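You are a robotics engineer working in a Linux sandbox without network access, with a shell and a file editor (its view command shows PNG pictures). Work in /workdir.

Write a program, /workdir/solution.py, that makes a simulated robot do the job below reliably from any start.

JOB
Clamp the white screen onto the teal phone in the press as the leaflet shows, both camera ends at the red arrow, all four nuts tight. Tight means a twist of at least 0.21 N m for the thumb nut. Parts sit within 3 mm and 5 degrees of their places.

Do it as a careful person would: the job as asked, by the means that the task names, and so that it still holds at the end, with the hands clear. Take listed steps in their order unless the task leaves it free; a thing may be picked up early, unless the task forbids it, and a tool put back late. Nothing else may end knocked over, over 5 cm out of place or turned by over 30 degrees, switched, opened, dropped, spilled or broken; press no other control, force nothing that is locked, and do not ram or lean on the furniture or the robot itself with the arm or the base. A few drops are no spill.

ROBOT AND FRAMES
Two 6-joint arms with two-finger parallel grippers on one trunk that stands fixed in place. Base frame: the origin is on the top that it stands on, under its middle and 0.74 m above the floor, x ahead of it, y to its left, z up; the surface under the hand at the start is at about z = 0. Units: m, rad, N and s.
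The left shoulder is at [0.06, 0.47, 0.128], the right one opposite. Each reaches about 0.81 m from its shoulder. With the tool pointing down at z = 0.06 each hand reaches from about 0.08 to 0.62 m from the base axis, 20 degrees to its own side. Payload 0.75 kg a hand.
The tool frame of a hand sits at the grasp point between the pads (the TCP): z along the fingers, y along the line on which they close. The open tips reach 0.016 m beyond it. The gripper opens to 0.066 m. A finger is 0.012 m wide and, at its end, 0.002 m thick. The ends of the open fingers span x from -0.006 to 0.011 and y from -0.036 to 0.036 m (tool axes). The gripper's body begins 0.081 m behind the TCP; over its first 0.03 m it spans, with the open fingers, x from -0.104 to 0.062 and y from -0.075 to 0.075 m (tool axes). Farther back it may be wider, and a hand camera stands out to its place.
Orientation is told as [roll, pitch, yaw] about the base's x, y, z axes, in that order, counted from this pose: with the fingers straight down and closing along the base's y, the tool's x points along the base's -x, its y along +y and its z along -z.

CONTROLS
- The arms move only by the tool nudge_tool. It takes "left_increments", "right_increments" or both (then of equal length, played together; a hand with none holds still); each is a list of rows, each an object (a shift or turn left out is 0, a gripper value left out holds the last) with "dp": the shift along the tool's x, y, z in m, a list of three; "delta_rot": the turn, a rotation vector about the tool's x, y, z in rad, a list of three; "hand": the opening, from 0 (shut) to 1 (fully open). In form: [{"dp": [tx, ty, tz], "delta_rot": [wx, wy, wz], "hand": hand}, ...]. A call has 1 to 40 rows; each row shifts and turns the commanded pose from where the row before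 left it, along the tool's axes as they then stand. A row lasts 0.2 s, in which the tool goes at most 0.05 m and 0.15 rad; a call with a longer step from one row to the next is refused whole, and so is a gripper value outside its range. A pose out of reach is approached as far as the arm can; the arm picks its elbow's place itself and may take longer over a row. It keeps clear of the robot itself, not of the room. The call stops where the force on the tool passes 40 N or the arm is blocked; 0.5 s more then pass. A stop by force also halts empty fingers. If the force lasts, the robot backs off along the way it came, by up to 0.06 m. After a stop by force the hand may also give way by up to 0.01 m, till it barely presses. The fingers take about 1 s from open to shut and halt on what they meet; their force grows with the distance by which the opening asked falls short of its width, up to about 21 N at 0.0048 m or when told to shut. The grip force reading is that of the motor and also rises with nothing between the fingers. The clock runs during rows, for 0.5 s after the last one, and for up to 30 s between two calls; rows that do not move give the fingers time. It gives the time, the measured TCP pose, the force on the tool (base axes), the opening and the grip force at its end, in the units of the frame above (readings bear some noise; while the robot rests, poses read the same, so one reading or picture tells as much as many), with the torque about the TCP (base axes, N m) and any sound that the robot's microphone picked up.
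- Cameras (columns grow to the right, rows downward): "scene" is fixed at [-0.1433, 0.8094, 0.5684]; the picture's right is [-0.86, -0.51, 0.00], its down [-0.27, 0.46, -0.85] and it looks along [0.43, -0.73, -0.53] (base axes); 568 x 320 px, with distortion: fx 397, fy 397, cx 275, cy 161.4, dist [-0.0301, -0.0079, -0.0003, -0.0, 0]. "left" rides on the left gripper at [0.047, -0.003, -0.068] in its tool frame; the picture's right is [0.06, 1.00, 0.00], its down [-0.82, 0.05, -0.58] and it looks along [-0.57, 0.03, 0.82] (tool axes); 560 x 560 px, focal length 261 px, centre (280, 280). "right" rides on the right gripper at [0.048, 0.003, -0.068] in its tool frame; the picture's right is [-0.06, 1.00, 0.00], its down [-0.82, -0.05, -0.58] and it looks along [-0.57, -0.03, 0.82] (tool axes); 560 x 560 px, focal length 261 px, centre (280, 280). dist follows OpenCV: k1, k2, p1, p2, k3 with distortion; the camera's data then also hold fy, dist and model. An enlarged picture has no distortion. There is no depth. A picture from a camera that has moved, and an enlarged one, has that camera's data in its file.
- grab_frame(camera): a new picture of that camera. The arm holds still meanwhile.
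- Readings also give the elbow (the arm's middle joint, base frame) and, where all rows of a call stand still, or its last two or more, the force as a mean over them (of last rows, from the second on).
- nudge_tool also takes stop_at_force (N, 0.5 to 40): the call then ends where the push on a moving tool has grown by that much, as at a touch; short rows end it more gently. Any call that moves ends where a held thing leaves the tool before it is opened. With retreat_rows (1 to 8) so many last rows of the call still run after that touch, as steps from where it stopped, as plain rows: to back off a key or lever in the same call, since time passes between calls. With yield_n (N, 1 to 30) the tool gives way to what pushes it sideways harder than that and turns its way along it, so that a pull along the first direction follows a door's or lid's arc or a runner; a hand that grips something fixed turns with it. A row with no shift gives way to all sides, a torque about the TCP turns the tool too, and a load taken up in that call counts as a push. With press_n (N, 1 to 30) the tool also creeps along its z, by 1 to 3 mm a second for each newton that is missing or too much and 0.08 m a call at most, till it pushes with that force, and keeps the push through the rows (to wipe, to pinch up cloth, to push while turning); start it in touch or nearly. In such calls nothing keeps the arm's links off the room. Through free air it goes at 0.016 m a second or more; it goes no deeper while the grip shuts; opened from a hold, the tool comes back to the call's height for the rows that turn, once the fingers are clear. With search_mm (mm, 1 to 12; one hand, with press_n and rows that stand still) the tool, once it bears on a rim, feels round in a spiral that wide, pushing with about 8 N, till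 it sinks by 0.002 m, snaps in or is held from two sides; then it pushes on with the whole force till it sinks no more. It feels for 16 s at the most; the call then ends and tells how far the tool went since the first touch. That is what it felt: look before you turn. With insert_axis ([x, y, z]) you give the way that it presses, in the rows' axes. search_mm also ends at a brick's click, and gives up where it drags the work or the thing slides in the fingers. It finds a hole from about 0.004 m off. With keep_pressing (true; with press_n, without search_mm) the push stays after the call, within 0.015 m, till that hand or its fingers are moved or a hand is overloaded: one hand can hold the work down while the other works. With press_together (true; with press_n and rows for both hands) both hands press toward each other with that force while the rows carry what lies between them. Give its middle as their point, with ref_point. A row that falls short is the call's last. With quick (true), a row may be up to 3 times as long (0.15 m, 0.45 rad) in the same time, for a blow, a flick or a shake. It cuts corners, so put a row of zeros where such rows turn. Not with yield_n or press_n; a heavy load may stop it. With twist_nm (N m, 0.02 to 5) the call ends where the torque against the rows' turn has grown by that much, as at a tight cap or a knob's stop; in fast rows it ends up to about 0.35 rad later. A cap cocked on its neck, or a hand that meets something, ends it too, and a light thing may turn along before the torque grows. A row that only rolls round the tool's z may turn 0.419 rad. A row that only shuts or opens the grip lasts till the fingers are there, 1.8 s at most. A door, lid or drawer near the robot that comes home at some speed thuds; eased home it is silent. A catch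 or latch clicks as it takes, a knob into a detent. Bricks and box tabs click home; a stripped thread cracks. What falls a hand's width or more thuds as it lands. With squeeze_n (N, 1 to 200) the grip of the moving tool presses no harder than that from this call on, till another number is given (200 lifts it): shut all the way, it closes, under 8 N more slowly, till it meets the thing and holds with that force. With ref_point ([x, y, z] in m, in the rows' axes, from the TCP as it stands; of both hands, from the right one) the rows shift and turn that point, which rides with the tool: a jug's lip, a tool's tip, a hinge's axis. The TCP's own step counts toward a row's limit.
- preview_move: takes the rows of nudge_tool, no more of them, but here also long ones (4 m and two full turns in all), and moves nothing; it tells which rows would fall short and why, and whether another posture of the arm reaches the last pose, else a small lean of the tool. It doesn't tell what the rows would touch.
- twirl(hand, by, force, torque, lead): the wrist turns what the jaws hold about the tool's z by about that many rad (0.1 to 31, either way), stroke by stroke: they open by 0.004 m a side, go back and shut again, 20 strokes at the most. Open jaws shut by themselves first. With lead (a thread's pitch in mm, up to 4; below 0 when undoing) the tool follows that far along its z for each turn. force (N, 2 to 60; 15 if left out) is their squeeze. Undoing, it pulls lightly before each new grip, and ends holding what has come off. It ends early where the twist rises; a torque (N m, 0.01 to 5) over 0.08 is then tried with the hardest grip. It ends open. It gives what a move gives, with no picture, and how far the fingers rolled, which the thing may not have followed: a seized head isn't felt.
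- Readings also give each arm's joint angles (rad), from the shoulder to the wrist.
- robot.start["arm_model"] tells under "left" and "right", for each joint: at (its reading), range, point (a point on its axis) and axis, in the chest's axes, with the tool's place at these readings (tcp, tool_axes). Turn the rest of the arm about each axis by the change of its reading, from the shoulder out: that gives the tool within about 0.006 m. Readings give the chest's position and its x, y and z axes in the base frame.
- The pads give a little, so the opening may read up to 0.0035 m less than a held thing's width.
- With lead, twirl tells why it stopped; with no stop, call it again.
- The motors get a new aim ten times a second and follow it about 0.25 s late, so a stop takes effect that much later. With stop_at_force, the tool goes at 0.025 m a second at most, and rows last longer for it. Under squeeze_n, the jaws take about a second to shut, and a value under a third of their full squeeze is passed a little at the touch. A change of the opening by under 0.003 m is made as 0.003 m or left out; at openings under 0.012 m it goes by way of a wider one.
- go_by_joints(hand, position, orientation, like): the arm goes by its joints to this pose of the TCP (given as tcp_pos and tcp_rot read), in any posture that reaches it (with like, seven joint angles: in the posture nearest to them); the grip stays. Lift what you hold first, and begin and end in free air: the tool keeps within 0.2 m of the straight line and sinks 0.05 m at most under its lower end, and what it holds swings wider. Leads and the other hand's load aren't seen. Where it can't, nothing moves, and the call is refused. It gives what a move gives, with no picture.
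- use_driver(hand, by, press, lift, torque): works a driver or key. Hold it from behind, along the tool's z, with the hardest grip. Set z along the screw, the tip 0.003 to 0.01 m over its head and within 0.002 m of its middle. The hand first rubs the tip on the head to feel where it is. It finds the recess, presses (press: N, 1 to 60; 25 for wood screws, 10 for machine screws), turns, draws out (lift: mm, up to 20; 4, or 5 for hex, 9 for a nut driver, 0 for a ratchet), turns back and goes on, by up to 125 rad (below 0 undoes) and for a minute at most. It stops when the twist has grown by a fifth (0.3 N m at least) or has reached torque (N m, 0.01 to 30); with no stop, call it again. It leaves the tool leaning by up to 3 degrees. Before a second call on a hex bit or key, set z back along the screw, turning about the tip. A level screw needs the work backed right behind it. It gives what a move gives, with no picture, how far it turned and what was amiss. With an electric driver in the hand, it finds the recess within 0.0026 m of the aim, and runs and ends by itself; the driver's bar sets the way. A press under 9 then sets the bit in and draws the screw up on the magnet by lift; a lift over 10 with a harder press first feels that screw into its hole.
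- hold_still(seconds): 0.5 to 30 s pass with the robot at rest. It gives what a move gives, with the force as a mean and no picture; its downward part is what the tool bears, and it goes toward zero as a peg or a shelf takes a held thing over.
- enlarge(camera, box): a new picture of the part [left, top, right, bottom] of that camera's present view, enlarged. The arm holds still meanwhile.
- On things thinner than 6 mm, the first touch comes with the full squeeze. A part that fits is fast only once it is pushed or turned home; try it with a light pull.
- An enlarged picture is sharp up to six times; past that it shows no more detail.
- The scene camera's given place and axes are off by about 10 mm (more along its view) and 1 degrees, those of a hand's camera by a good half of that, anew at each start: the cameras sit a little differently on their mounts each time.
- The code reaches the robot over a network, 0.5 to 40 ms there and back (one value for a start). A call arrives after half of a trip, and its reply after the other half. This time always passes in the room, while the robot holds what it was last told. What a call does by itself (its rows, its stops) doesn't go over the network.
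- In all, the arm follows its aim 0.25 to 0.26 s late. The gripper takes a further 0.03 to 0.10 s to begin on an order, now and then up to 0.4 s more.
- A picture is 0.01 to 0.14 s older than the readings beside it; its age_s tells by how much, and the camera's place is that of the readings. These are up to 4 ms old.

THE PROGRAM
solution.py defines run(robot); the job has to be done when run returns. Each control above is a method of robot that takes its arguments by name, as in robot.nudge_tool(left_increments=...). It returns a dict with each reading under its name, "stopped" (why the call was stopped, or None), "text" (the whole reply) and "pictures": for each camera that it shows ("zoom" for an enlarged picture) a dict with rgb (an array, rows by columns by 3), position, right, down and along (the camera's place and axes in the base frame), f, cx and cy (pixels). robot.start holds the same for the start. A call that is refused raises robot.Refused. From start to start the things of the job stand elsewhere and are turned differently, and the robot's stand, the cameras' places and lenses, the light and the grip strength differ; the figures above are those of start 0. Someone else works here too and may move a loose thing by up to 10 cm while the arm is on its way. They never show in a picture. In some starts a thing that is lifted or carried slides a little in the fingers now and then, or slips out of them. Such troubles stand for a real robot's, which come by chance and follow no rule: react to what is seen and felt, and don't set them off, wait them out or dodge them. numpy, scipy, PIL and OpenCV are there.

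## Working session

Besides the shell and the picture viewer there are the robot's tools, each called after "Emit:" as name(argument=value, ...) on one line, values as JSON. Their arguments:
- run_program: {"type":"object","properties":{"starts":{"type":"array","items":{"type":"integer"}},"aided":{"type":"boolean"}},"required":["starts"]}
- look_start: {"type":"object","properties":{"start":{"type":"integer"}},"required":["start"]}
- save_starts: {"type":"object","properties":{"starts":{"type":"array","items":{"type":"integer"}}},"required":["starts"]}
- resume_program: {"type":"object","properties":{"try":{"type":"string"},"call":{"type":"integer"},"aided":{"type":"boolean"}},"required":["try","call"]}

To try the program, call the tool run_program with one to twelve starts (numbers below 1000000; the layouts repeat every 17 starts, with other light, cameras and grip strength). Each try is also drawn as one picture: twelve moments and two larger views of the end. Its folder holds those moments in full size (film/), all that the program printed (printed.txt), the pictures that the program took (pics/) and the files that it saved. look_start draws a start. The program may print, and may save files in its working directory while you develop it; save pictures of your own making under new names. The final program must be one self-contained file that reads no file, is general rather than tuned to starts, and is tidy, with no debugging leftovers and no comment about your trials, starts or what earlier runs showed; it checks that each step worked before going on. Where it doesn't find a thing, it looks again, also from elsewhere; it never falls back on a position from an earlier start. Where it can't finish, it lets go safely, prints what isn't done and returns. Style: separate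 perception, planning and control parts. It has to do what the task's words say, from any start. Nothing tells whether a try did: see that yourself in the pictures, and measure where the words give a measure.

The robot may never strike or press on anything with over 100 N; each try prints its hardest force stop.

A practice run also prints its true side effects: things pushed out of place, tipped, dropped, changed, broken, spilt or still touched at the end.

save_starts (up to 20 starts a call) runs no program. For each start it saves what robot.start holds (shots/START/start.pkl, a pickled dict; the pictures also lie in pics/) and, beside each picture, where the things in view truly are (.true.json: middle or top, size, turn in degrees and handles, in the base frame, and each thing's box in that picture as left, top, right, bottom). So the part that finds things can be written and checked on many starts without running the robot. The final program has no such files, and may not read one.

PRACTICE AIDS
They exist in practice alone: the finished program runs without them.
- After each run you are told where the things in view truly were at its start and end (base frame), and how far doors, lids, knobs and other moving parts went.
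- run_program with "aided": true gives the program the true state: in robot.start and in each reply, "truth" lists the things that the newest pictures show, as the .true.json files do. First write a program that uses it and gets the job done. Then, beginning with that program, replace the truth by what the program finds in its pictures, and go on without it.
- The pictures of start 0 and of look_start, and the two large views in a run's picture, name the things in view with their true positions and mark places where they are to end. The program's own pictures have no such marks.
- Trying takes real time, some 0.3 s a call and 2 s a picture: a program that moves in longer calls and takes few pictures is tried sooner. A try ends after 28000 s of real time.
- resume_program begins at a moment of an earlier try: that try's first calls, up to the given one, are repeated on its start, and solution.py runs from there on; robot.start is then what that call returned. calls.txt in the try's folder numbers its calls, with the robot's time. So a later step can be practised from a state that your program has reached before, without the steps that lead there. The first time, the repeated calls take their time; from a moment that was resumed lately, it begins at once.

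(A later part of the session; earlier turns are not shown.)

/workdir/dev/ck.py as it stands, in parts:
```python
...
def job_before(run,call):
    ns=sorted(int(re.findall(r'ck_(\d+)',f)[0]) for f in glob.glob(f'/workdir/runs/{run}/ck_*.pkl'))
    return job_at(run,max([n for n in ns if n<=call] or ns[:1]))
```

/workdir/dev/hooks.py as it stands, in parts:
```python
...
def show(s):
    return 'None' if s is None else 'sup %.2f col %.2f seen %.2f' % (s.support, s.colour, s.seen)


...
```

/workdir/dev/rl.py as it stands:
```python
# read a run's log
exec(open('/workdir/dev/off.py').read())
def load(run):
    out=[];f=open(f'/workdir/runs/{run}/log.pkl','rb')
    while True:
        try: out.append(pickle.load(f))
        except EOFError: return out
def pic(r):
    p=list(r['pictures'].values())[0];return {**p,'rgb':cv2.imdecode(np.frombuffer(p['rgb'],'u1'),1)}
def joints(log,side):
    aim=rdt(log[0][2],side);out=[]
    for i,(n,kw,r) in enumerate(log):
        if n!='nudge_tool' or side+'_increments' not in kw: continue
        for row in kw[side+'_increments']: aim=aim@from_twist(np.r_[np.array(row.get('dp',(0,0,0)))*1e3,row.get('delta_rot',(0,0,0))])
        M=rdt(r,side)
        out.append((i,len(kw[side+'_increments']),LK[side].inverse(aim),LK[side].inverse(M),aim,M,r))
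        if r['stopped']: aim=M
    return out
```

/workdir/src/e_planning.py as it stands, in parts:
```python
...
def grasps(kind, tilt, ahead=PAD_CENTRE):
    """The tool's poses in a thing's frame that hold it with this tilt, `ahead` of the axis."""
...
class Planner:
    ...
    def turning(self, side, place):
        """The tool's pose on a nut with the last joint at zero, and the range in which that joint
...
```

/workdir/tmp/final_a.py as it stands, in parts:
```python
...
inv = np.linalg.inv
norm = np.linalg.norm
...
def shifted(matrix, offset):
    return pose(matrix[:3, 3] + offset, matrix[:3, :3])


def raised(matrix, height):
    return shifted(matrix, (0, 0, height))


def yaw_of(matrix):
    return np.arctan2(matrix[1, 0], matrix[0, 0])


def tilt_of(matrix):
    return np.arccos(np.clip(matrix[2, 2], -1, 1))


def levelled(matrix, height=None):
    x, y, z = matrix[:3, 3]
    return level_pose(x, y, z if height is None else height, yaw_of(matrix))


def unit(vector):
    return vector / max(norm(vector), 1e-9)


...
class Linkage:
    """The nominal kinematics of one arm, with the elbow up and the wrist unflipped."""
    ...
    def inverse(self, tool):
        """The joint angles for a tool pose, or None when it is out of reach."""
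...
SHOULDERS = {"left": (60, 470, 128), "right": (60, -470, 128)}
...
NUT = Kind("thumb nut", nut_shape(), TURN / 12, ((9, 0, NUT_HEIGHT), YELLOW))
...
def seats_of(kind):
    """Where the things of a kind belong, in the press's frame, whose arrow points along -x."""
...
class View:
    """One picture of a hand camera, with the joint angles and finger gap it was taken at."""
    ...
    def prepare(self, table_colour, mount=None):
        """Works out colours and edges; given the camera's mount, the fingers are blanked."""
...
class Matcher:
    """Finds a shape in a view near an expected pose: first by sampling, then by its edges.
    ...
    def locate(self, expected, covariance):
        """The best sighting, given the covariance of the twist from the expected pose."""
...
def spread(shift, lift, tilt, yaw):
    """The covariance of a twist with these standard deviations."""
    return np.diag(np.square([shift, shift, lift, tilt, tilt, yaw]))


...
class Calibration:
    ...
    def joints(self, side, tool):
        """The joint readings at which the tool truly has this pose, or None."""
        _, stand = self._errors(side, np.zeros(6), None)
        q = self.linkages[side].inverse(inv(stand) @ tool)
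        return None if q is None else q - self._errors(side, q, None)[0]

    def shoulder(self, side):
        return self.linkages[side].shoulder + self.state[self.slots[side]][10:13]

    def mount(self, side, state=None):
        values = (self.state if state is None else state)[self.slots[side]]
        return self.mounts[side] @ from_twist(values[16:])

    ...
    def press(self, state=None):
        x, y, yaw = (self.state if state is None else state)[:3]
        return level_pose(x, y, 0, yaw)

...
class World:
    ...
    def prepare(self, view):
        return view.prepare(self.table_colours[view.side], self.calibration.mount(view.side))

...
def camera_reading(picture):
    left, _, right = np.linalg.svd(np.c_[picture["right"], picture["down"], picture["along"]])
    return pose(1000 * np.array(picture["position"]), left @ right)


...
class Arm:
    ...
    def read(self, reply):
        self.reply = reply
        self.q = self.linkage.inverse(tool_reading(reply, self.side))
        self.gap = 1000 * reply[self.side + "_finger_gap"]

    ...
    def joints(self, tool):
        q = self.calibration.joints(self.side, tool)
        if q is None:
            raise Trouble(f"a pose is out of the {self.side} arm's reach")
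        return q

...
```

```bash
cd /workdir; grep -h -B3 "started" runs/038_*/out.txt runs/039_*/out.txt | grep "down\|started" | cut -c1-220 | head -70; sed -n 1,140p src/c_perception.py | head -150
```

```text
[585 792s] down [ 0.12  0.54  7.16 -0.2  -0.19 -0.18]
[589 798s] started 5.65 [(array([ 343., -179.,    8.]), 97.0, 0, [0.0, 0.015])]
[735 977s] down [ 0.02 -0.2   6.35 -0.12 -0.2   0.11]
[739 982s] started 5.92 [(array([365., 122.,  62.]), -168.0, 0, [0.055, 0.07])]
[857 1136s] down [ 0.56  0.03  6.18  0.44 -0.09 -0.07]
[861 1142s] started 6.0 [(array([437., -60.,  62.]), -56.0, 0, [0.055, 0.07])]
[996 1327s] down [-0.35 -0.04  5.89 -0.02 -0.    0.38]
[1000 1332s] started 5.77 [(array([364., 122.,  57.]), -7.0, 0, [0.049, 0.064])]
[554 817s] down [ 0.44  0.11  6.6   0.12  0.04 -0.54]
[558 822s] started 5.66 [(array([409., -24.,   8.]), 145.0, 0, [0.0, 0.015])]
[673 975s] down [ 0.26 -0.33  6.81 -0.33 -0.1  -0.21]
[677 979s] started 5.98 [(array([409., -24.,   8.]), 145.0, 0, [0.0, 0.015])]
[808 1156s] down [ 0.78  1.14  8.32  0.42 -0.49  0.  ]
[812 1162s] started 11.56 [(array([409., -24.,   8.]), 145.0, 0, [0.0, 0.015])]
[848 1222s] down [ 0.19  0.07  6.84  0.04 -0.43  0.08]
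[852 1228s] started 5.61 [(array([409., -24.,   8.]), 145.0, 0, [0.0, 0.015])]
[985 1412s] down [ 0.36 -0.02  6.42 -0.52 -0.22  0.26]
[989 1417s] started 5.87 [(array([326.,  56.,  62.]), -138.0, 0, [0.055, 0.07])]
[596 832s] down [0.05 0.52 6.5  0.24 0.02 0.13]
[600 837s] started 5.98 [(array([202.,  29.,  62.]), 170.0, 0, [0.055, 0.07])]
[716 992s] down [ 0.19 -0.15  6.66  0.16  0.12 -0.17]
[720 997s] started 5.82 [(array([ 328., -140.,    8.]), 28.0, 0, [0.0, 0.015])]
[834 1145s] down [ 0.04  0.13  6.17  0.35 -0.17 -0.17]
[838 1151s] started 5.79 [(array([373., -65.,  62.]), -122.0, 0, [0.055, 0.07])]
[965 1326s] down [-0.01 -0.9   5.5  -0.32 -0.38  0.01]
[969 1331s] started 5.76 [(array([374.,  27.,  62.]), -3.0, 0, [0.055, 0.07])]
[552 732s] down [ 0.49  1.    4.59 -0.14  0.12  0.06]
[556 737s] started 5.31 [(array([291.,   3.,  62.]), 118.0, 0, [0.055, 0.07])]
[673 902s] down [-0.24 -0.05  6.94  0.3  -0.1  -0.26]
[677 907s] started 5.75 [(array([290.,   4.,  57.]), -81.0, 0, [0.049, 0.064])]
[831 1111s] down [ 0.06  0.26  5.51 -0.51  0.14  0.18]
[835 1116s] started 5.65 [(array([290.,   3.,  57.]), -81.0, 0, [0.049, 0.064])]
[996 1327s] down [ 0.64 -1.16  4.9   0.17 -0.27 -0.11]
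[1000 1332s] started 5.88 [(array([350., 165.,  62.]), 30.0, 0, [0.055, 0.07])]
[575 762s] down [ 0.29  0.24  6.66  0.12  0.08 -0.05]
[579 767s] started 5.79 [(array([227., -38.,   8.]), 73.0, 0, [0.0, 0.015])]
[717 952s] down [-0.47  0.49  7.01 -0.03 -0.01  0.17]
[721 957s] started 5.68 [(array([392., 120.,  62.]), -39.0, 0, [0.055, 0.07])]
[849 1125s] down [ 0.03 -0.22  7.16  0.6  -0.14 -0.09]
[853 1131s] started 5.62 [(array([392., 120.,  57.]), 132.0, 0, [0.049, 0.064])]
[987 1319s] down [-0.09  0.38  5.56 -0.12  0.1   0.1 ]
[991 1324s] started 5.92 [(array([392., 120.,  57.]), 132.0, 0, [0.049, 0.064])]
[527 736s] down [ 0.11 -0.1   7.33  0.33 -0.11  0.06]
[531 741s] started 5.97 [(array([261., -29.,  62.]), -62.0, 0, [0.055, 0.07])]
[630 881s] down [-0.69 -0.07  7.02 -0.05  0.18 -0.14]
[634 887s] started 5.74 [(array([261., -29.,  57.]), 100.0, 0, [0.049, 0.064])]
[778 1077s] down [ 0.18  0.09  5.09 -0.01  0.   -0.39]
[782 1082s] started 6.11 [(array([261., -29.,  57.]), 101.0, 0, [0.049, 0.064])]
[930 1281s] down [-0.2   0.36  7.21 -0.02 -0.02 -0.52]
[934 1286s] started 5.83 [(array([261., -29.,  57.]), 101.0, 0, [0.049, 0.064])]
[543 746s] down [ 1.15  0.96  7.06  0.29 -0.13 -0.21]
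[547 751s] started 5.88 [(array([225.,  21.,  62.]), 75.0, 0, [0.055, 0.07])]
[678 910s] down [-0.45 -0.27  6.23  0.07  0.21 -1.24]
[682 915s] started 5.87 [(array([ 299., -238.,    8.]), -53.0, 0, [0.0, 0.015])]
[800 1073s] down [-0.18 -0.54  6.61 -0.01  0.22  0.  ]
[804 1079s] started 5.85 [(array([ 361., -118.,   62.]), 143.0, 0, [0.055, 0.07])]
[939 1269s] down [-0.15  0.05  6.08  0.11  0.14 -0.05]
[943 1275s] started 5.72 [(array([225.,  22.,  57.]), -126.0, 0, [0.049, 0.064])]
[784 1175s] down [ 0.08 -0.26  5.09  0.16 -0.16  0.07]
[788 1180s] started 5.81 [(array([240., -70.,   8.]), -76.0, 0, [0.0, 0.015])]
[905 1331s] down [-0.04 -0.19  6.26 -0.01 -0.01 -0.06]
[909 1337s] started 6.23 [(array([240., -70.,   8.]), -76.0, 0, [0.0, 0.015])]
[1043 1515s] down [-0.33 -0.29  5.34  0.01 -0.01  0.02]
[1047 1520s] started 4.67 [(array([318.,  65.,  62.]), -180.0, 0, [0.055, 0.07])]
[1229 1745s] down [-0.11  0.55  5.27 -0.17  0.07 -0.23]
[1233 1750s] started 5.04 [(array([318.,  65.,  57.]), -18.0, 0, [0.049, 0.064])]
[616 877s] down [ 0.11  0.18  6.69  0.41 -0.02 -0.16]
[620 882s] started 5.87 [(array([ 328., -147.,   62.]), -144.0, 0, [0.055, 0.07])]
[736 1039s] down [ 0.46 -0.    6.59  0.04 -0.21 -0.38]
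[740 1044s] started 6.0 [(array([ 328., -147.,   57.]), 16.0, 0, [0.049, 0.064])]


# ======================================================================================
# Perception
# ======================================================================================

def log_colours(rgb):
    """Redness, blueness and brightness, which a camera's cast and gain only shift."""
    logs = np.log(cv2.GaussianBlur(rgb.astype(np.float32), (0, 0), 0.7) + 8)
    return np.dstack([logs[..., 0] - logs[..., 1], logs[..., 2] - logs[..., 1], logs[..., 1]])


def label_colours(relative):
    """Names each pixel's colour, given relative to that of the table."""
    red, blue, bright = np.moveaxis(relative, -1, 0)
    rules = ((RED, (red > 0.5) & (blue > -0.4)),
             (YELLOW, (blue < -0.3) | ((blue < -0.15) & (bright > 0.25))),
             (BLUE, (blue > 0.52) & (blue > 0.25 - 0.4 * red)),
             (SLATE, (abs(red + 0.2) < 0.11) & (abs(blue - 0.3) < 0.085)
              & (abs(bright + 0.65) < 0.5)),
             (BLACK, (bright < -0.8) & (red > -0.85)),
             (CYAN, red < -1.45),
             (TEAL, (red < -0.6) & (blue < 0.45)),
             (TABLE, (abs(red) < 0.07) & (abs(blue + 0.02) < 0.075) & (bright > -0.8)),
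             (LIGHT, (abs(red + 0.05) < 0.1) & (abs(blue - 0.14) < 0.1) & (bright > -0.75)))
    return np.select([rule for _, rule in rules], [label for label, _ in rules], OTHER).astype("u1")


class View:
    """One picture of a hand camera, with the joint angles and finger gap it was taken at."""

    def __init__(self, picture, side, q, gap):
        self.rgb, self.side, self.q, self.gap = picture["rgb"], side, q, gap
        self.focal = picture["f"]
        self.centre = np.array([picture["cx"], picture["cy"]]) - 0.5
        self.size = np.array(self.rgb.shape[1::-1])
        self.image = self.labels = self.blocked = None
        self.levels = []

    def prepare(self, table_colour, mount=None):
        """Works out colours and edges; given the camera's mount, the fingers are blanked."""
        relative = log_colours(self.rgb) - table_colour
        self.labels = label_colours(relative)
        fingers = np.zeros(self.labels.shape, np.uint8)
        if mount is not None:
            for side in (1, -1):
                corners = transform(inv(mount), finger_corners(self.gap, side))
                corners[:, 2] = corners[:, 2].clip(8)
                cv2.fillConvexPoly(fingers, cv2.convexHull(self.project(corners).astype("i4")), 1)
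            reach = 2 * int(self.focal / 60) + 1
            fingers = cv2.dilate(fingers, np.ones((reach, reach))) & (relative[..., 2] < -0.8)
            fingers &= self.labels == BLACK
            fingers = cv2.dilate(cv2.morphologyEx(fingers, cv2.MORPH_OPEN, np.ones((3, 3))),
                                 np.ones((7, 7)))
        self.blocked = fingers > 0
        self.labels[self.blocked] = HIDDEN
        self.image = cv2.GaussianBlur(16 * np.sqrt(self.rgb.astype(np.float32) + 4), (0, 0), 0.7)
        gx, gy = (cv2.Sobel(self.image, -1, *order, scale=1 / 8) for order in ((1, 0), (0, 1)))
        gain = ~self.blocked / ((gx * gx + gy * gy).sum(2) + 20)
        layers = [(gx * gx - gy * gy).sum(2) * gain, (2 * gx * gy).sum(2) * gain]
        layers += [np.where(self.blocked, 0.35, self.labels == label) for label in range(HIDDEN)]
        stack = np.dstack(layers).astype(np.float32)
        self.levels = []
        for _ in range(6):
            level = cv2.copyMakeBorder(cv2.GaussianBlur(stack, (0, 0), 0.8), 1, 1, 1, 1,
                                       cv2.BORDER_CONSTANT)
            level[[0, -1], :, 2:] = level[:, [0, -1], 2:] = 0.3
            self.levels.append(level.astype(np.float16))
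            stack = cv2.pyrDown(stack)
            stack[..., :2] *= 1.7
        return self

    def project(self, points):
        return points[..., :2] / np.maximum(points[..., 2:], 1) * self.focal + self.centre

    def rays(self, pixels):
        return np.c_[(pixels - self.centre) / self.focal, np.ones(len(pixels))]

    def shows(self, points):
        """Which points, in the camera's frame, lie in the picture and clear of the fingers."""
        pixels = self.project(points)
        inside = (points[:, 2] > 10) & ((pixels > 3) & (pixels < self.size - 4)).all(1)
        x, y = pixels[inside].round().astype(int).T
        inside[inside] = ~self.blocked[y, x]
        return inside

    def look_up(self, level, poses, points, layers):
        """Each layer's values where the points land under each of many poses."""
        stack, values = self.levels[level], []
        for some in np.array_split(poses, 1 + len(poses) // 3000):
            turned = points @ some[:, :3, :3].transpose(0, 2, 1)
            pixels = self.project(turned + some[:, None, :3, 3])
            x, y = ((pixels[..., k] / 2 ** level + 1.5).clip(0, stack.shape[1 - k] - 1).astype(int)
                    for k in (0, 1))
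            values.append([stack[y, x, layer] for layer in layers])
        return np.concatenate(values, axis=1, dtype=np.float32)

    def normals(self, place, edges):
        """The pixels of edge points and the unit normals of the edges there."""
        points = transform(place, edges[:, :3])
        pixels = self.project(points)
        along = self.project(points + 0.1 * edges[:, 3:] @ place[:3, :3].T) - pixels
        along /= norm(along, axis=1, keepdims=True) + 1e-9
        return pixels, np.c_[-along[:, 1], along[:, 0]]

    def nearest_edges(self, pixels, normals, reach):
        """How far along each normal the likeliest edge lies, and whether there is one."""
        steps = np.arange(-reach - 2, reach + 3)
        along = np.c_[normals[:, 1], -normals[:, 0]]
        profile = 0
        for offset in (-1.5, -0.5, 0.5, 1.5):
            spots = ((pixels + offset * along)[:, None] + steps[:, None] * normals[:, None])
            profile += cv2.remap(self.image, spots.astype(np.float32), None, cv2.INTER_LINEAR,
                                 borderMode=cv2.BORDER_REPLICATE)
        slope = norm(profile[:, 2:] - profile[:, :-2], axis=2) / 14
        before, middle, after = slope[:, :-2], slope[:, 1:-1], slope[:, 2:]
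        weight = ((middle >= before) & (middle > after) & (middle > 1.6)) * np.sqrt(
            middle.clip(0, 12)) * np.exp(-(steps[2:-2] / (0.8 * reach + 0.5)) ** 2)
        best = np.arange(len(pixels)), weight.argmax(1)
        bend = np.minimum(before[best] - 2 * middle[best] + after[best], -1e-6)
        offsets = best[1] - reach + (0.5 * (before[best] - after[best]) / bend).clip(-1, 1)
        return offsets, weight[best] > 0


@dataclass
class Sighting:
    """A thing's pose in a camera's frame, and how well the picture bears it out."""
    place: np.ndarray
    information: np.ndarray
    support: float
    colour: float
    seen: float
    merit: float

    def good(self, seen=0.2, support=0.5):
        return self.support > support and self.colour > 0.55 and self.seen >= seen


class Matcher:
    """Finds a shape in a view near an expected pose: first by sampling, then by its edges.
```

```bash
cd /workdir; cat dev/ck.py | head -60; for n in 583_zoom 587_zoom 596_zoom 606_right; do cat runs/055_start202/pics/$n.json | tr -d '\n ' | cut -c1-500; echo; done; python - <<'E'
import cv2,numpy as np
ims=[cv2.imread(f'/workdir/runs/055_start202/pics/{n}.png')[::-1,::-1] for n in ('583_zoom','587_zoom','596_zoom')]
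cv2.imwrite('/workdir/tmp/a.png',np.hstack([cv2.resize(i,(520,520)) for i in ims]))
E
```

```text
exec(open('/workdir/dev/rl.py').read())
exec(open('/workdir/dev/hooks.py').read())
def job_at(run,n): return load_job(open(f'/workdir/runs/{run}/ck_{n}.pkl','rb').read(),None)
import re
_logs={}
def offset(run):
    m=re.findall(r'_RESUME = \((\d+)',open(f'/workdir/runs/{run}/solution.py').read());return int(m[0]) if m else 0
def entry(run,call):
    if run not in _logs: _logs.clear();_logs[run]=load(run),offset(run)
    log,off=_logs[run];return log[min(call-off,len(log)-1)]
def view_at(run,call,world=None):
    while entry(run,call)[0] not in('grab_frame','enlarge'): call-=1
    n,kw,r=entry(run,call);a=kw['camera'];k=call
    while a+'_tcp_pos' not in entry(run,k)[2]: k-=1
    p=entry(run,k)[2];v=View(pic(r),a,LK[a].inverse(rdt(p,a)),p[a+'_finger_gap']*1e3)
    return world.prepare(v) if world else v
def job_before(run,call):
    ns=sorted(int(re.findall(r'ck_(\d+)',f)[0]) for f in glob.glob(f'/workdir/runs/{run}/ck_*.pkl'))
    return job_at(run,max([n for n in ns if n<=call] or ns[:1]))
{"position":[0.2819,-0.0081,0.1626],"right":[0.5559,-0.8306,0.0312],"down":[-0.7048,-0.4511,0.5475],"along":[-0.4407,-0.3263,-0.8362],"f":1042.6,"cx":280.0,"cy":436.0,"age_s":0.052}

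{"position":[0.2817,-0.0082,0.163],"right":[0.5561,-0.8305,0.0309],"down":[-0.7048,-0.4516,0.547],"along":[-0.4404,-0.326,-0.8365],"f":1042.6,"cx":316.0,"cy":696.0,"age_s":0.036}

{"position":[0.2551,0.0219,0.1466],"right":[0.997,0.0697,0.0328],"down":[0.038,-0.8157,0.5772],"along":[0.067,-0.5742,-0.816],"f":1042.6,"cx":280.0,"cy":436.0,"age_s":0.041}

{"position":[0.2265,-0.0799,0.2205],"right":[-0.9051,0.4239,-0.033],"down":[0.3269,0.7433,0.5836],"along":[0.2719,0.5175,-0.8113],"f":260.6,"cx":280.0,"cy":280.0,"age_s":0.041}
```

View /workdir/tmp/a.png

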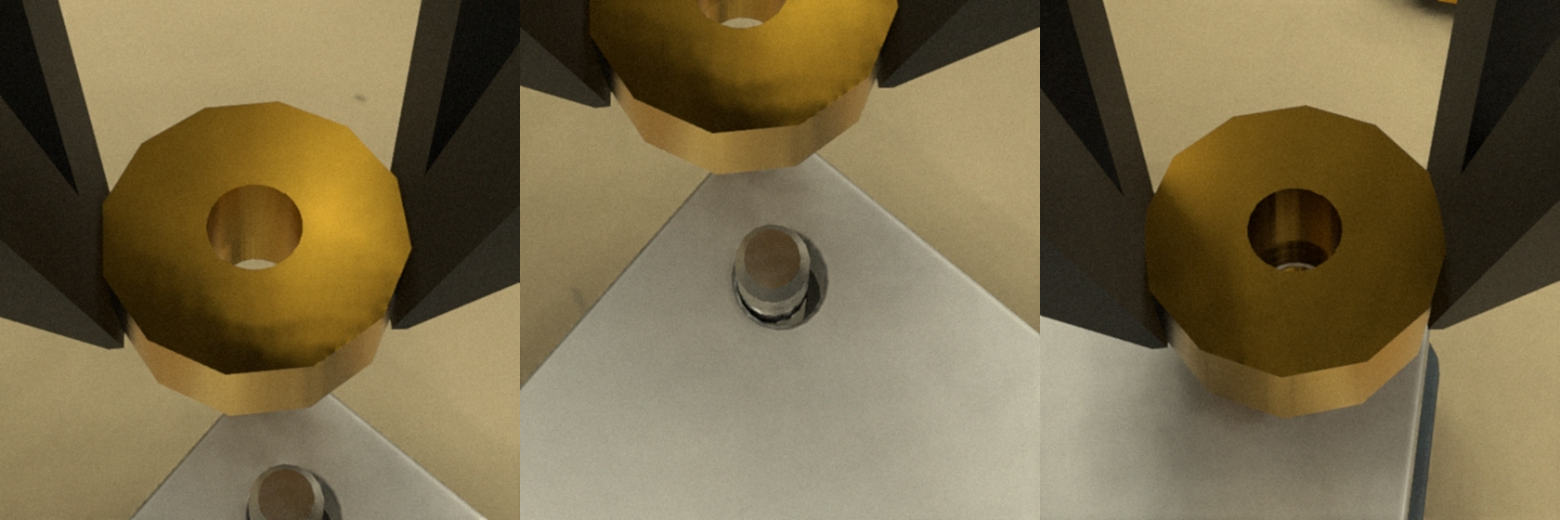

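```bash
cd /workdir; sed -n 140,420p src/c_perception.py
```

```text
    """Finds a shape in a view near an expected pose: first by sampling, then by its edges.

    `screens` lists the shapes that may hide it, each with its pose in the camera's frame.
    """

    def __init__(self, view, shape, screens=()):
        self.view, self.shape = view, shape
        self.screens = [(screen, inv(place)) for screen, place in screens]
        self.random = np.random.default_rng(0)

    def visible(self, place):
        """The edge points and patches in sight, and their share of those facing the camera."""
        eye = inv(place)[:3, 3]
        edges = self.shape.edges_from(eye)
        patches = self.shape.patches
        clear_of_face = patches + 2 * (eye - patches) / norm(eye - patches, axis=1, keepdims=True)
        facing = ~np.r_[self.shape.hides(eye, edges[:, :3], -0.1),
                        self.shape.hides(eye, clear_of_face, 0.5)]
        points = transform(place, np.r_[edges[:, :3], patches])
        shown = facing & self.view.shows(points)
        nearer = points * (1 - 2.5 / norm(points, axis=1, keepdims=True))
        for screen, into in self.screens:
            shown[shown] = ~screen.hides(into[:3, 3], transform(into, nearer[shown]), 1.0)
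        count = len(edges)
        return edges[shown[:count]], shown[count:], shown[:count].sum() / facing[:count].sum()

    def jacobian(self, place, points, normals):
        """How far points move along the normals, in pixels, with a twist of the shape."""
        seen = transform(place, points)
        slope = np.c_[normals, -(normals * seen[:, :2]).sum(1) / seen[:, 2]]
        slope = slope * self.view.focal / seen[:, 2:] @ place[:3, :3]
        return np.c_[slope, np.cross(points, slope)]

    def sample(self, place, root, edges, patches):
        """Anneals a crowd of poses over ever sharper maps; returns a few distinct leaders."""
        view = self.view
        edges = edges[::1 + len(edges) // 130]
        pixels, normals = view.normals(place, edges)
        motion = self.jacobian(place, edges[:, :3], normals) @ root
        _, strength, axes = np.linalg.svd(motion / np.sqrt(len(edges)), full_matrices=False)
        strength = np.maximum(strength, 1e-6)
        root = root @ axes.T
        double = np.c_[normals[:, 0] ** 2 - normals[:, 1] ** 2, 2 * normals.prod(1)]
        coarsest = np.log2(max(1.0, min(strength[0] / 2, norm(np.ptp(pixels, axis=0)) / 24)))
        first = min(int(round(coarsest)), len(view.levels) - 1)
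        crowd = np.r_[np.zeros((1, 6)), 1.2 * self.random.standard_normal((2500, 6))]
        for level in (first, *range(first, -1, -1)):
            twists = crowd @ root.T
            poses = np.tile(np.eye(4), (len(crowd), 1, 1))
            poses[:, :3, :3] = Rotation.from_rotvec(twists[:, 3:]).as_matrix()
            poses[:, :3, 3] = twists[:, :3]
            poses = place @ poses
            cosine, sine = view.look_up(level, poses, edges[:, :3], (0, 1))
            score = (cosine * double[:, 0] + sine * double[:, 1]).mean(1)
            if patches.any():
                score += 0.5 * view.look_up(level, poses, self.shape.patches[patches],
                                            [2 + self.shape.colours[patches]])[0].mean(1)
            order = np.argsort(0.004 * (crowd ** 2).sum(1) - score)
            leaders = []
            while len(order) and len(leaders) < 30:
                leaders.append(order[0])
                apart = norm((crowd[order] - crowd[order[0]]) * strength, axis=1)
                order = order[apart > 0.8 * 2 ** level]
            spread = np.minimum(0.6 * 2 ** level / strength, 0.6)
            best = poses[leaders]
            crowd = np.repeat(crowd[leaders], 40, axis=0)
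            jitter = spread * self.random.standard_normal(crowd.shape)
            jitter[::40] = 0
            crowd += jitter
        return best[[k for k in (0, 1, 4, 12) if k < len(best)]]

    def refine(self, place, expected, prior):
        """Pulls the shape's edges onto the picture's, with `prior` holding it to `expected`."""
        view = self.view
        for reach in (4, 3, 2, 2):
            if reach != 3:
                edges, patches, seen = self.visible(place)
            if len(edges) < 12:
                return None
            points = edges[:, :3]
            pixels, normals = view.normals(place, edges)
            offsets, found = view.nearest_edges(pixels, normals, reach)
            targets = pixels + offsets[:, None] * normals
            for _ in range(3):
                misses = ((targets - view.project(transform(place, points))) * normals).sum(1)
                weights = found / (1 + (misses / (0.4 + 0.15 * reach)) ** 2) ** 2
                weights *= 16 * min(1.0, 30 / len(edges))
                jacobian = self.jacobian(place, points, normals)
                information = jacobian.T @ (jacobian * weights[:, None])
                strayed = to_twist(inv(expected) @ place)
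                place = place @ from_twist(np.linalg.solve(
                    information + prior, jacobian.T @ (weights * misses) - prior @ strayed))
        support = np.mean(found & (abs(misses) < 0.7 + view.focal / 2500))
        colour = 1.0
        if patches.sum() > 3:
            x, y = view.project(transform(place, self.shape.patches[patches])).round().T
            shown = view.labels[y.clip(0, view.size[1] - 1).astype(int),
                                x.clip(0, view.size[0] - 1).astype(int)]
            wanted = self.shape.colours[patches]
            in_shade = ((wanted == BLUE) & np.isin(shown, (SLATE, BLACK))
                        | (wanted == LIGHT) & (shown == TABLE))
            colour = np.mean((shown == wanted) + 0.5 * in_shade)
        merit = (support + 0.5 * colour) * seen ** 0.15 - 0.004 * strayed @ prior @ strayed
        return Sighting(place, information, support, colour, seen, merit)

    def locate(self, expected, covariance):
        """The best sighting, given the covariance of the twist from the expected pose."""
        edges, patches, _ = self.visible(expected)
        if len(edges) < 12:
            return None
        covariance = covariance + 1e-9 * np.eye(6)
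        starts = self.sample(expected, np.linalg.cholesky(covariance), edges, patches)
        return best_of(self.refine(start, expected, inv(covariance)) for start in starts)


def best_of(sightings):
    return max((s for s in sightings if s is not None), key=lambda s: s.merit, default=None)


def spread(shift, lift, tilt, yaw):
    """The covariance of a twist with these standard deviations."""
    return np.diag(np.square([shift, shift, lift, tilt, tilt, yaw]))


def adjoint(matrix):
    """Carries twists from the frame that `matrix` places into the frame it is placed in."""
    rotation = matrix[:3, :3]
    return np.block([[rotation, np.cross(matrix[:3, 3], rotation.T).T],
                     [np.zeros((3, 3)), rotation]])


def on_plane(camera, rays, height):
    """Where a camera's rays meet a level plane; those that miss it land far away."""
    ways = rays @ camera[:3, :3].T
    return camera[:3, 3] + ways * (height - camera[2, 3]) / np.minimum(ways[:, 2:], -1e-3)


def in_workspace(points):
    return (abs(points[..., 0] - 300) < 420) & (abs(points[..., 1]) < 660)


def overlooks(camera, points, reach):
    """Which points lie near enough to a camera, and steeply enough under it, to be judged."""
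    ways = camera[:3, 3] - points
    return norm(ways, axis=-1) < np.minimum(reach, ways[..., 2] / 0.42)


def table_colour_of(views, cameras):
    """The table's colour as one camera renders it."""
    samples = []
    for view, camera in zip(views, cameras):
        pixels = grid(range(4, view.size[0], 8), range(4, view.size[1], 8))
        ground = on_plane(camera, view.rays(pixels), 0)
        x, y = pixels[(abs(ground[:, 0] - 250) < 230) & (abs(ground[:, 1]) < 500)].astype(int).T
        colours = log_colours(view.rgb)[y, x]
        samples.append(colours[(colours[:, 2] > np.log(80)) & (abs(colours[:, 0] - 0.05) < 0.2)
                               & (abs(colours[:, 1] + 0.2) < 0.22)])
    return np.median(np.vstack(samples), axis=0)


def guesses(view, camera, kind, height, allowed, grounds):
    """Level poses at which a view's colours suggest a thing of this kind, with their scores.

    `allowed` tells for an array of points whether the thing's anchor may be there, and `grounds`
    are the colours that it may lie on.
    """
    (anchor, colour), shape = kind.anchor, kind.shape
    step, reach = np.clip(kind.radius / 18, 2.0, 8), 480 if kind in SMALL else 620
    spots = on_plane(camera, view.rays(np.argwhere(view.labels == colour)[:, ::-1]),
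                     height + anchor[2])
    spots = spots[in_workspace(spots) & overlooks(camera, spots, reach)]
    spots = np.unique((spots / step).round(), axis=0) * step
    spots = spots[allowed(spots), :2]
    if not len(spots):
        return []
    count = int(np.clip(kind.period * kind.radius / 6, 1, 90))
    turns = np.array([level_pose(0, 0, height, kind.period * k / count) for k in range(count)])
    poses = np.repeat(turns[None], len(spots), axis=0)
    poses[..., :2, 3] = spots[:, None] - turns[:, :2, :3] @ anchor
    poses = poses.reshape(-1, 4, 4)
    upper = ~shape.hides(np.array([0, 0, 1e4]), shape.patches, -0.1)
    level = 0 if kind in SMALL else 1
    scores = view.look_up(level, inv(camera) @ poses, shape.patches[upper],
                          [2 + shape.colours[upper]])[0].mean(1)
    poses, scores = poses[scores > 0.15], scores[scores > 0.15]
    around = view.look_up(level, inv(camera) @ poses, kind.surroundings, np.add(grounds, 2))
    scores = np.sqrt(scores) * (0.25 + 0.75 * around.max(0).mean(1))
    order = np.argsort(-scores)
    order = order[scores[order] > (0.6 if kind in SMALL else 0.3)]
    found = []
    while len(order) and len(found) < 6:
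        found.append((scores[order[0]], poses[order[0]]))
        order = order[norm(poses[order, :2, 3] - poses[order[0], :2, 3], axis=1)
                      > min(kind.radius + 6, 40)]
    return found


class Calibration:
    """A Kalman filter over where the hands and cameras truly are, and over the press's place.

    Each arm has offsets on its joints, a give under its own weight, a twist of its stand and a
    twist of its camera's mount.
    """

    ARM_SPREAD = np.r_[0.03, 0.02, 0.02, 0.06, 0.06, 0.06, 0.002, 0.003, 0.015, 0.015,
                       5, 5, 4, 0.008, 0.008, 0.01, 4.5, 4.5, 6.5, 0.012, 0.012, 0.012]
    JITTER = spread(0.3, 0.3, 0.0016, 0.0012)

    def __init__(self, linkages, mounts):
        self.linkages, self.mounts = linkages, mounts
        size = len(self.ARM_SPREAD)
        self.slots = {side: slice(3 + k * size, 3 + (k + 1) * size)
                      for k, side in enumerate(mounts)}
        self.state = np.zeros(3 + 2 * size)
        self.covariance = np.diag(np.r_[0, 0, 0, self.ARM_SPREAD, self.ARM_SPREAD] ** 2)

    def _errors(self, side, q, state):
        values = (self.state if state is None else state)[self.slots[side]]
        linkage = self.linkages[side]
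        offsets = values[:6] + np.r_[0, values[6:10] * linkage.gravity_torques(q), 0]
        return offsets, pose(linkage.shoulder) @ from_twist(values[10:16]) @ pose(-linkage.shoulder)

    def tool(self, side, q, state=None):
        offsets, stand = self._errors(side, q, state)
        return stand @ self.linkages[side].forward(q + offsets)

    def joints(self, side, tool):
        """The joint readings at which the tool truly has this pose, or None."""
        _, stand = self._errors(side, np.zeros(6), None)
        q = self.linkages[side].inverse(inv(stand) @ tool)
        return None if q is None else q - self._errors(side, q, None)[0]

    def shoulder(self, side):
        return self.linkages[side].shoulder + self.state[self.slots[side]][10:13]

    def mount(self, side, state=None):
        values = (self.state if state is None else state)[self.slots[side]]
        return self.mounts[side] @ from_twist(values[16:])

    def camera(self, view, state=None):
        return self.tool(view.side, view.q, state) @ self.mount(view.side, state)

    def press(self, state=None):
        x, y, yaw = (self.state if state is None else state)[:3]
        return level_pose(x, y, 0, yaw)

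    def loosen_press(self, shift, yaw, place=None):
        """Allows for the press having moved, to about `place` if that is given."""
        if place is not None:
            self.state[:3] = (*place[:2, 3], yaw_of(place))
        self.covariance[:3, :3] += np.diag(np.square([shift, shift, yaw]))

    def _linearise(self, predict, state):
        expected = predict(state)
        steps = 1e-5 * np.eye(len(state))
        back = inv(expected)
        return expected, np.array([to_twist(back @ predict(state + s)) for s in steps]).T / 1e-5

    def expect(self, side, predict):
        """A predicted pose in the camera's frame, its covariance, and the part due to jitter."""
        expected, jacobian = self._linearise(predict, self.state)
        carry = adjoint(inv(self.mount(side) @ expected))
        jitter = carry @ self.JITTER @ carry.T
        return expected, jacobian @ self.covariance @ jacobian.T + jitter, jitter

    def learn(self, predict, sighting, jitter):
        noise = inv(sighting.information + 1e-4 * np.eye(6)) + jitter
        state = self.state
        for _ in range(3):
            expected, jacobian = self._linearise(predict, state)
            surprise = to_twist(inv(expected) @ sighting.place) + jacobian @ (state - self.state)
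            cross = self.covariance @ jacobian.T
            gain = cross @ inv(jacobian @ cross + noise)
            state = self.state + gain @ surprise
        keep = np.eye(len(state)) - gain @ jacobian
        self.state = state
        self.covariance = keep @ self.covariance @ keep.T + gain @ noise @ gain.T
```

```bash
cd /workdir; grep -n "started\|stud \|ready\|above\|checkpoint\|arrived\|down" runs/056_start202/out.txt | sed -n '/stud/,$p' | head -12 | cut -c1-200; cat > tmp/x1.py <<'E'
exec(open('/workdir/dev/ck.py').read())
import json
run='056_start202'
n=[int(re.findall(r'\[(\d+) ',l)[0]) for l in open(f'runs/{run}/out.txt') if ' stud ' in l][0]
job=job_before(run,n);cal=job.calibration
seat=seats_of(NUT)
def v(name):
    p=json.load(open(f'runs/055_start202/pics/{name}.json'));p['rgb']=cv2.imread(f'runs/055_start202/pics/{name}.png')[...,::-1].copy()
    tool=camera_reading(p)@inv(cal.mounts['right']);q=cal.linkages['right'].inverse(tool)
    return job.world.prepare(View(p,'right',q,26.))
print(cal.press()[:2,3],np.degrees(yaw_of(cal.press())))
for name in ('583_zoom','596_zoom'):
    w=v(name);tool=cal.tool('right',w.q);m=cal.mount('right')
    hold=inv(next(grasps(NUT,0,1.2)))
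    s=Matcher(w,NUT.shape).locate(inv(m)@hold,spread(2,2,0.04,0.1))
    place=tool@m@s.place
    print(name,w.q,show(s),(m@s.place)[:3,3],'offset',min(((place-cal.press()@t)[:3,3] for t in seat),key=norm),np.degrees(tilt_of(place)))
E
python tmp/x1.py
```

```text
254:[576 776s] stud [-0.45 -0.5   1.   -0.05 -0.09 -0.02] True
255:[576 776s] ready [-10.83  -8.69  23.03  -0.26  -0.54  -0.35] [ 1.28 -0.01 19.71]
256:[578 779s] above [ 0.23  0.61 10.16 -0.06  0.15 -0.34]
257:[579 781s] down [ 0.99  0.69  5.97 -0.02  0.1  -0.02]
259:[583 786s] started [ 0.17 -1.63  6.03] []
287:[663 894s] checkpoint
293:[677 918s] arrived [ 0.07 -0.86 -4.03 -0.67  0.28  0.2 ] bend 1.0
295:[683 920s] stud [-0.1  -0.19  0.52 -0.04 -0.15 -0.11] True
296:[683 920s] ready [-12.67  -4.7   20.78  -0.75   0.05   0.3 ] [ 1.38 -0.08 18.53]
297:[685 923s] above [-0.54  0.48 11.05 -0.02  0.2   0.07]
298:[686 925s] down [-0.58 -0.24  6.06  0.13  0.14 -0.08]
300:[690 930s] started [-0.63 -2.35  5.9 ] []
[317.93  50.03] 80.01696810219259
583_zoom [ 1.19  0.44  1.4  -0.05  1.29 -2.59] sup 0.96 col 0.90 seen 0.80 [ 1.68 -0.02 19.67] offset [-12.92 -12.14  22.64] 0.9935330996575336
596_zoom [ 1.16  0.5   1.35 -0.03  1.28  2.61] sup 0.96 col 0.95 seen 0.76 [ 1.56 -0.02 20.72] offset [ 0.48 -1.53  7.38] 0.17471283473433805
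```

```bash
cd /workdir; grep -n -B7 -A4 "TROUBLE" runs/056_start217/out.txt | cut -c1-190 | head -90; grep -n -B12 -A6 "TROUBLE the nut has" runs/056_start220/out.txt | cut -c1-190; grep -h "arrived" runs/056_start2{03,20,37,54}/out.txt | sed 's/.*bend//' | sort -n | head -12 | tr '\n' ' '
```

```text
84-[237 354s] change [-0.52  0.63  0.46] [-0.    0.    0.02]
85-[240 357s] take silicone pad at [229.53 190.19  11.46] err [ 0.15  0.05  0.34 -0.04 -0.12  0.15]
86-[244 362s] hold [-0.93  0.02 -0.35 -0.14 -0.15 -0.05] gap 57.3 
87-[245 366s] arrived [ 0.17 -0.39 -7.79  0.77  0.77  0.01] bend 0.75
88-[247 367s] hold [ 0.67 -0.04 -0.28 -0.18 -0.32 -0.05] gap 57.3 
89-[249 368s] press [ 0.14 -0.12  0.26 -0.01 -0.11  0.04]
90-[252 370s] press False
91:[252 370s] TROUBLE the press is not where it was
92-[257 378s] hold [-0.67  0.03  0.33  0.23  0.3   0.02] gap 57.3 
93-[259 382s] put down [228.84 189.71  11.  ] [ 0. -0.  1.] [-0.74 -0.44  0.46 -0.23 -0.25 -0.05]
94-[262 386s] PLAN silicone pad left cost 2.66 tilt 18 seat [405.09 -16.06]
95-[265 400s] change [ 0.62  0.81 -0.  ] [0.   0.   0.26]
--
252-[568 780s] RESULT sleeve sup 0.98 col 1.00 seen 0.80 [ 0.18  1.14  2.38 -0.27  0.14  0.  ]
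253-[568 780s] checkpoint
254-[568 780s] PLAN pressure plate right cost 1.42 tilt 24 seat [405.23 -16.29]
255-[575 793s] change [-0.06 -0.37  0.  ] [0.   0.   0.14]
256-[578 797s] change [ 0.34 -0.65  0.38] [0.   0.   0.12]
257-[581 801s] take pressure plate at [ 444.97 -285.37    0.38] err [-0.55  1.32 -1.15  0.21 -0.15 -0.  ]
258-[583 805s] ODD nudge_tool stopped in row 8 (right hand): the held thing left the tool; the commanded pose is now the measured one []
259:[583 805s] TROUBLE stopped in row 8 (right hand): the held thing left the tool; the commanded pose is now the measured one
260-[590 814s] search pressure plate [ 447.57 -283.74]
261-[590 814s] NEW pressure plate [ 447.22 -283.59    0.  ]
262-[592 815s] PLAN pressure plate right cost 1.58 tilt 24 seat [405.51 -16.31]
263-[598 830s] change [0.54 1.65 0.65] [-0.   -0.   -0.09]
--
404-[891 1216s] put down [199.59   0.13   0.  ] [ 0. -0.  1.] [-0.45  0.18 -0.21 -0.29 -0.22  0.13]
405-[894 1220s] checkpoint
406-[894 1220s] PLAN thumb nut left cost 0.02 tilt 0 seat [345.38  60.54]
407-[898 1233s] change [-0.48 -0.75 -0.  ] [0.   0.   0.73]
408-[901 1235s] change [-0.2  -0.38  0.12] [ 0.   -0.    0.05]
409-[904 1239s] take thumb nut at [199.82  -0.23   0.12] err [ 0.07  1.18 -1.73  0.56  0.09  0.15]
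410-[906 1243s] ODD nudge_tool stopped in row 7 (left hand): the held thing left the tool; the commanded pose is now the measured one []
411:[906 1243s] TROUBLE stopped in row 7 (left hand): the held thing left the tool; the commanded pose is now the measured one
412-[913 1249s] search thumb nut [200.13   0.35]
413-[913 1249s] NEW thumb nut [197.5   -2.46   0.  ]
414-[915 1251s] PLAN thumb nut left cost 0.03 tilt 0 seat [345.38  60.54]
415-[918 1254s] change [ 0.74 -0.19 -0.17] [-0.    0.    1.17]
--
473-[1062 1437s] checkpoint
474-[1062 1437s] PLAN thumb nut left cost 0.87 tilt 0 seat [437.13  74.73]
475-[1066 1450s] change [-0.1  -0.32 -0.  ] [ 0.   -0.    2.12]
476-[1069 1452s] change [-0.28 -0.31  0.52] [ 0.   -0.   -0.01]
477-[1071 1455s] take thumb nut at [201.4   -2.21   0.52] err [-0.72  0.03 -1.08  0.32  0.16 -0.28]
478-[1075 1460s] hold [ -1.35   0.04  -0.95   0.38   0.17 -10.44] gap 25.2 
479-[1076 1462s] ODD nudge_tool stopped in row 6 (left hand): the held thing left the tool; the commanded pose is now the measured one []
480:[1076 1462s] TROUBLE stopped in row 6 (left hand): the held thing left the tool; the commanded pose is now the measured one
481-[1083 1469s] search thumb nut [231.62   1.19]
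482-[1086 1472s] search thumb nut [220.  80.]
483-[1086 1472s] NEW thumb nut [109.15  90.23   0.  ]
484-[1088 1473s] PLAN thumb nut left cost 2.29 tilt 0 seat [437.13  74.73]
485-[1091 1484s] change [-0.17  1.04 -0.91] [0.   0.   1.74]
486-[1094 1487s] change [-0.29  0.73 -0.61] [0.   0.   0.14]
487-[1096 1490s] take thumb nut at [108.85  90.94   0.3 ] err [ 1.    0.42 -0.65  0.1  -0.04  0.42]
488-[1100 1494s] hold [ 0.84  0.01 -0.69 -0.35  0.29 -8.56] gap 25.2 
489:[1100 1494s] TROUBLE the nut sits askew in the fingers
490-[1105 1499s] hold [ 0.01 -0.04 -0.05  0.17 -0.05  0.24] gap 25.2 
491-[1107 1502s] put down [109.    90.72   0.  ] [-0.  0.  1.] [ 0.15 -0.24  0.18  0.07 -0.06 -0.22]
492-[1113 1513s] check press [-0.06 -0.25  0.    0.    0.    0.01] []
493-[1113 1513s] PLAN thumb nut left cost 1.23 tilt 12 table [200.  60.]
--
499-[1132 1544s] put down [199.8   59.52  -0.  ] [0. 0. 1.] [-0.23 -0.53 -0.09  0.21 -0.06 -0.17]
500-[1135 1548s] checkpoint
501-[1135 1548s] PLAN thumb nut left cost 0.87 tilt 0 seat [437.06  74.49]
502-[1138 1551s] change [ 0.54  0.21 -0.  ] [-0.    0.    2.27]
503-[1141 1554s] change [ 0.14 -0.06  0.27] [-0.   -0.   -0.04]
504-[1143 1557s] take thumb nut at [199.73  59.37   0.27] err [-0.41  0.23 -0.12  0.16  0.13 -0.14]
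505-[1145 1561s] ODD nudge_tool stopped in row 8 (left hand): the held thing left the tool; the commanded pose is now the measured one []
506:[1145 1561s] TROUBLE stopped in row 8 (left hand): the held thing left the tool; the commanded pose is now the measured one
507-[1152 1568s] search thumb nut [200.31  57.76]
508-[1152 1568s] NEW thumb nut [74.06 27.49  0.  ]
509-[1154 1569s] DOUBT thumb nut sup 0.98 col 1.00 seen 1.00
510-[1154 1569s] FOUND sup 0.98 col 1.00 seen 1.00 (array([74.17, 27.49,  0.4 ]), array([-0.,  0., -1.]))
472-[1114 1579s] twist 0.16 idle 0 q6 0.669 gap 25.2 []
473-[1115 1580s] twist 0.24 idle 0 q6 0.795 gap 25.2 []
474-[1116 1581s] twist 0.25 idle 0 q6 0.832 gap 25.2 []
475-[1117 1582s] twist 0.27 idle 0 q6 0.866 gap 25.2 []
476-[1118 1582s] twist 0.28 idle 0 q6 0.896 gap 25.2 []
477-[1119 1584s] twist 0.23 idle 0 q6 0.935 gap 25.3 []
478-[1120 1584s] twist 0.24 idle 0 q6 0.964 gap 25.3 []
479-[1121 1585s] twist 0.22 idle 0 q6 1.006 gap 25.7 []
480-[1122 1586s] twist 0.23 idle 0 q6 1.044 gap 25.7 []
481-[1123 1587s] twist 0.23 idle 0 q6 1.079 gap 25.7 []
482-[1124 1588s] twist 0.04 idle 0 q6 1.122 gap 25.3 []
483-[1125 1589s] twist 0.05 idle 0 q6 1.167 gap 25.2 []
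484:[1126 1590s] TROUBLE the nut has slipped from the fingers
485-[1138 1606s] nut z 48.94 [ 1.99 -0.08  8.27] []
486-[1142 1610s] nut z 48.91 [-0.98  1.5   0.42] []
487-[1146 1613s] nut z 48.86 [-0.5  -0.67  0.55] []
488-[1149 1616s] twist 0.33 idle 0 q6 -0.570 gap 25.8 []
489-[1150 1617s] twist 0.32 idle 0 q6 -0.539 gap 26.2 []
490-[1151 1618s] twist 0.33 idle 0 q6 -0.504 gap 26.2 []
 0.52  0.53  0.54  0.54  0.55  0.55  0.56  0.58  0.7  0.71  0.72  0.72 
```

```bash
cd /workdir; cat > tmp/x2.py <<'E'
exec(open('/workdir/dev/ck.py').read())
for run in ('056_start203','056_start220','056_start237','056_start254'):
    n=[int(re.findall(r'\[(\d+) ',l)[0]) for l in open(f'runs/{run}/out.txt') if ' stud ' in l][0]
    job=job_before(run,n);cal=job.calibration;pl=job.planner
    press=cal.press();print(run,n,press[:2,3],np.degrees(yaw_of(press)))
    for seat in seats_of(NUT):
        place=press@seat
        side=min(SHOULDERS,key=lambda s:norm((place[:3,3]-cal.shoulder(s))[:2]))
        out=(place[:3,3]-cal.shoulder(side))*(1,1,0);r=norm(out)
        if r<540: continue
        lim=[next(d for d in np.arange(-20,60,.5) if pl.turning(side,raised(shifted(place,d*unit(out)),h)) is None) for h in (0,7)]
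        tool=levelled(place)@next(grasps(NUT,0,0))
        print('  ',side,'reach %.1f'%r,'spare',lim,'bend',[round(cal.joints(side,raised(tool,h))[2]-Linkage.ELBOW_BEND,2) for h in (0,25)],cal.shoulder(side))
E
python tmp/x2.py; ls runs/055_start203/pics | grep png | tail -30 | tr '\n' ' '
```

```text
056_start203 558 [359.76 -14.37] 5.7248642068353215
   left reach 574.3 spare [np.float64(4.0), np.float64(1.5)] bend [np.float64(0.44), np.float64(0.33)] [ 58.15 468.25 127.36]
   right reach 569.4 spare [np.float64(8.0), np.float64(6.0)] bend [np.float64(0.5), np.float64(0.41)] [  61.82 -468.22  126.1 ]
056_start220 709 [359.65  -9.01] 4.586386632436406
   left reach 571.8 spare [np.float64(6.5), np.float64(4.0)] bend [np.float64(0.48), np.float64(0.38)] [ 58.74 468.27 126.72]
   right reach 571.9 spare [np.float64(5.5), np.float64(3.5)] bend [np.float64(0.46), np.float64(0.36)] [  61.23 -468.23  125.86]
056_start237 607 [359.8  -16.59] 7.189597028826862
   left reach 572.9 spare [np.float64(5.0), np.float64(3.0)] bend [np.float64(0.46), np.float64(0.35)] [ 59.2  468.43 126.72]
   right reach 571.0 spare [np.float64(6.5), np.float64(4.0)] bend [np.float64(0.47), np.float64(0.37)] [  60.77 -468.4   125.31]
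056_start254 579 [360.86 -12.7 ] 6.186092279009659
   left reach 572.0 spare [np.float64(6.0), np.float64(4.0)] bend [np.float64(0.48), np.float64(0.37)] [ 59.41 467.98 127.36]
   right reach 572.8 spare [np.float64(4.5), np.float64(2.5)] bend [np.float64(0.45), np.float64(0.34)] [  60.56 -467.9   124.88]
788_right.png 790_zoom.png 799_zoom.png 806_zoom.png 810_zoom.png 817_zoom.png 824_zoom.png 831_zoom.png 835_zoom.png 843_zoom.png 850_zoom.png 901_right.png 904_right.png 907_zoom.png 913_zoom.png 916_zoom.png 925_left.png 928_zoom.png 937_zoom.png 940_zoom.png 942_left.png 944_zoom.png 951_zoom.png 957_zoom.png 964_zoom.png 971_zoom.png 979_zoom.png 983_zoom.png 987_zoom.png 994_zoom.png 
```

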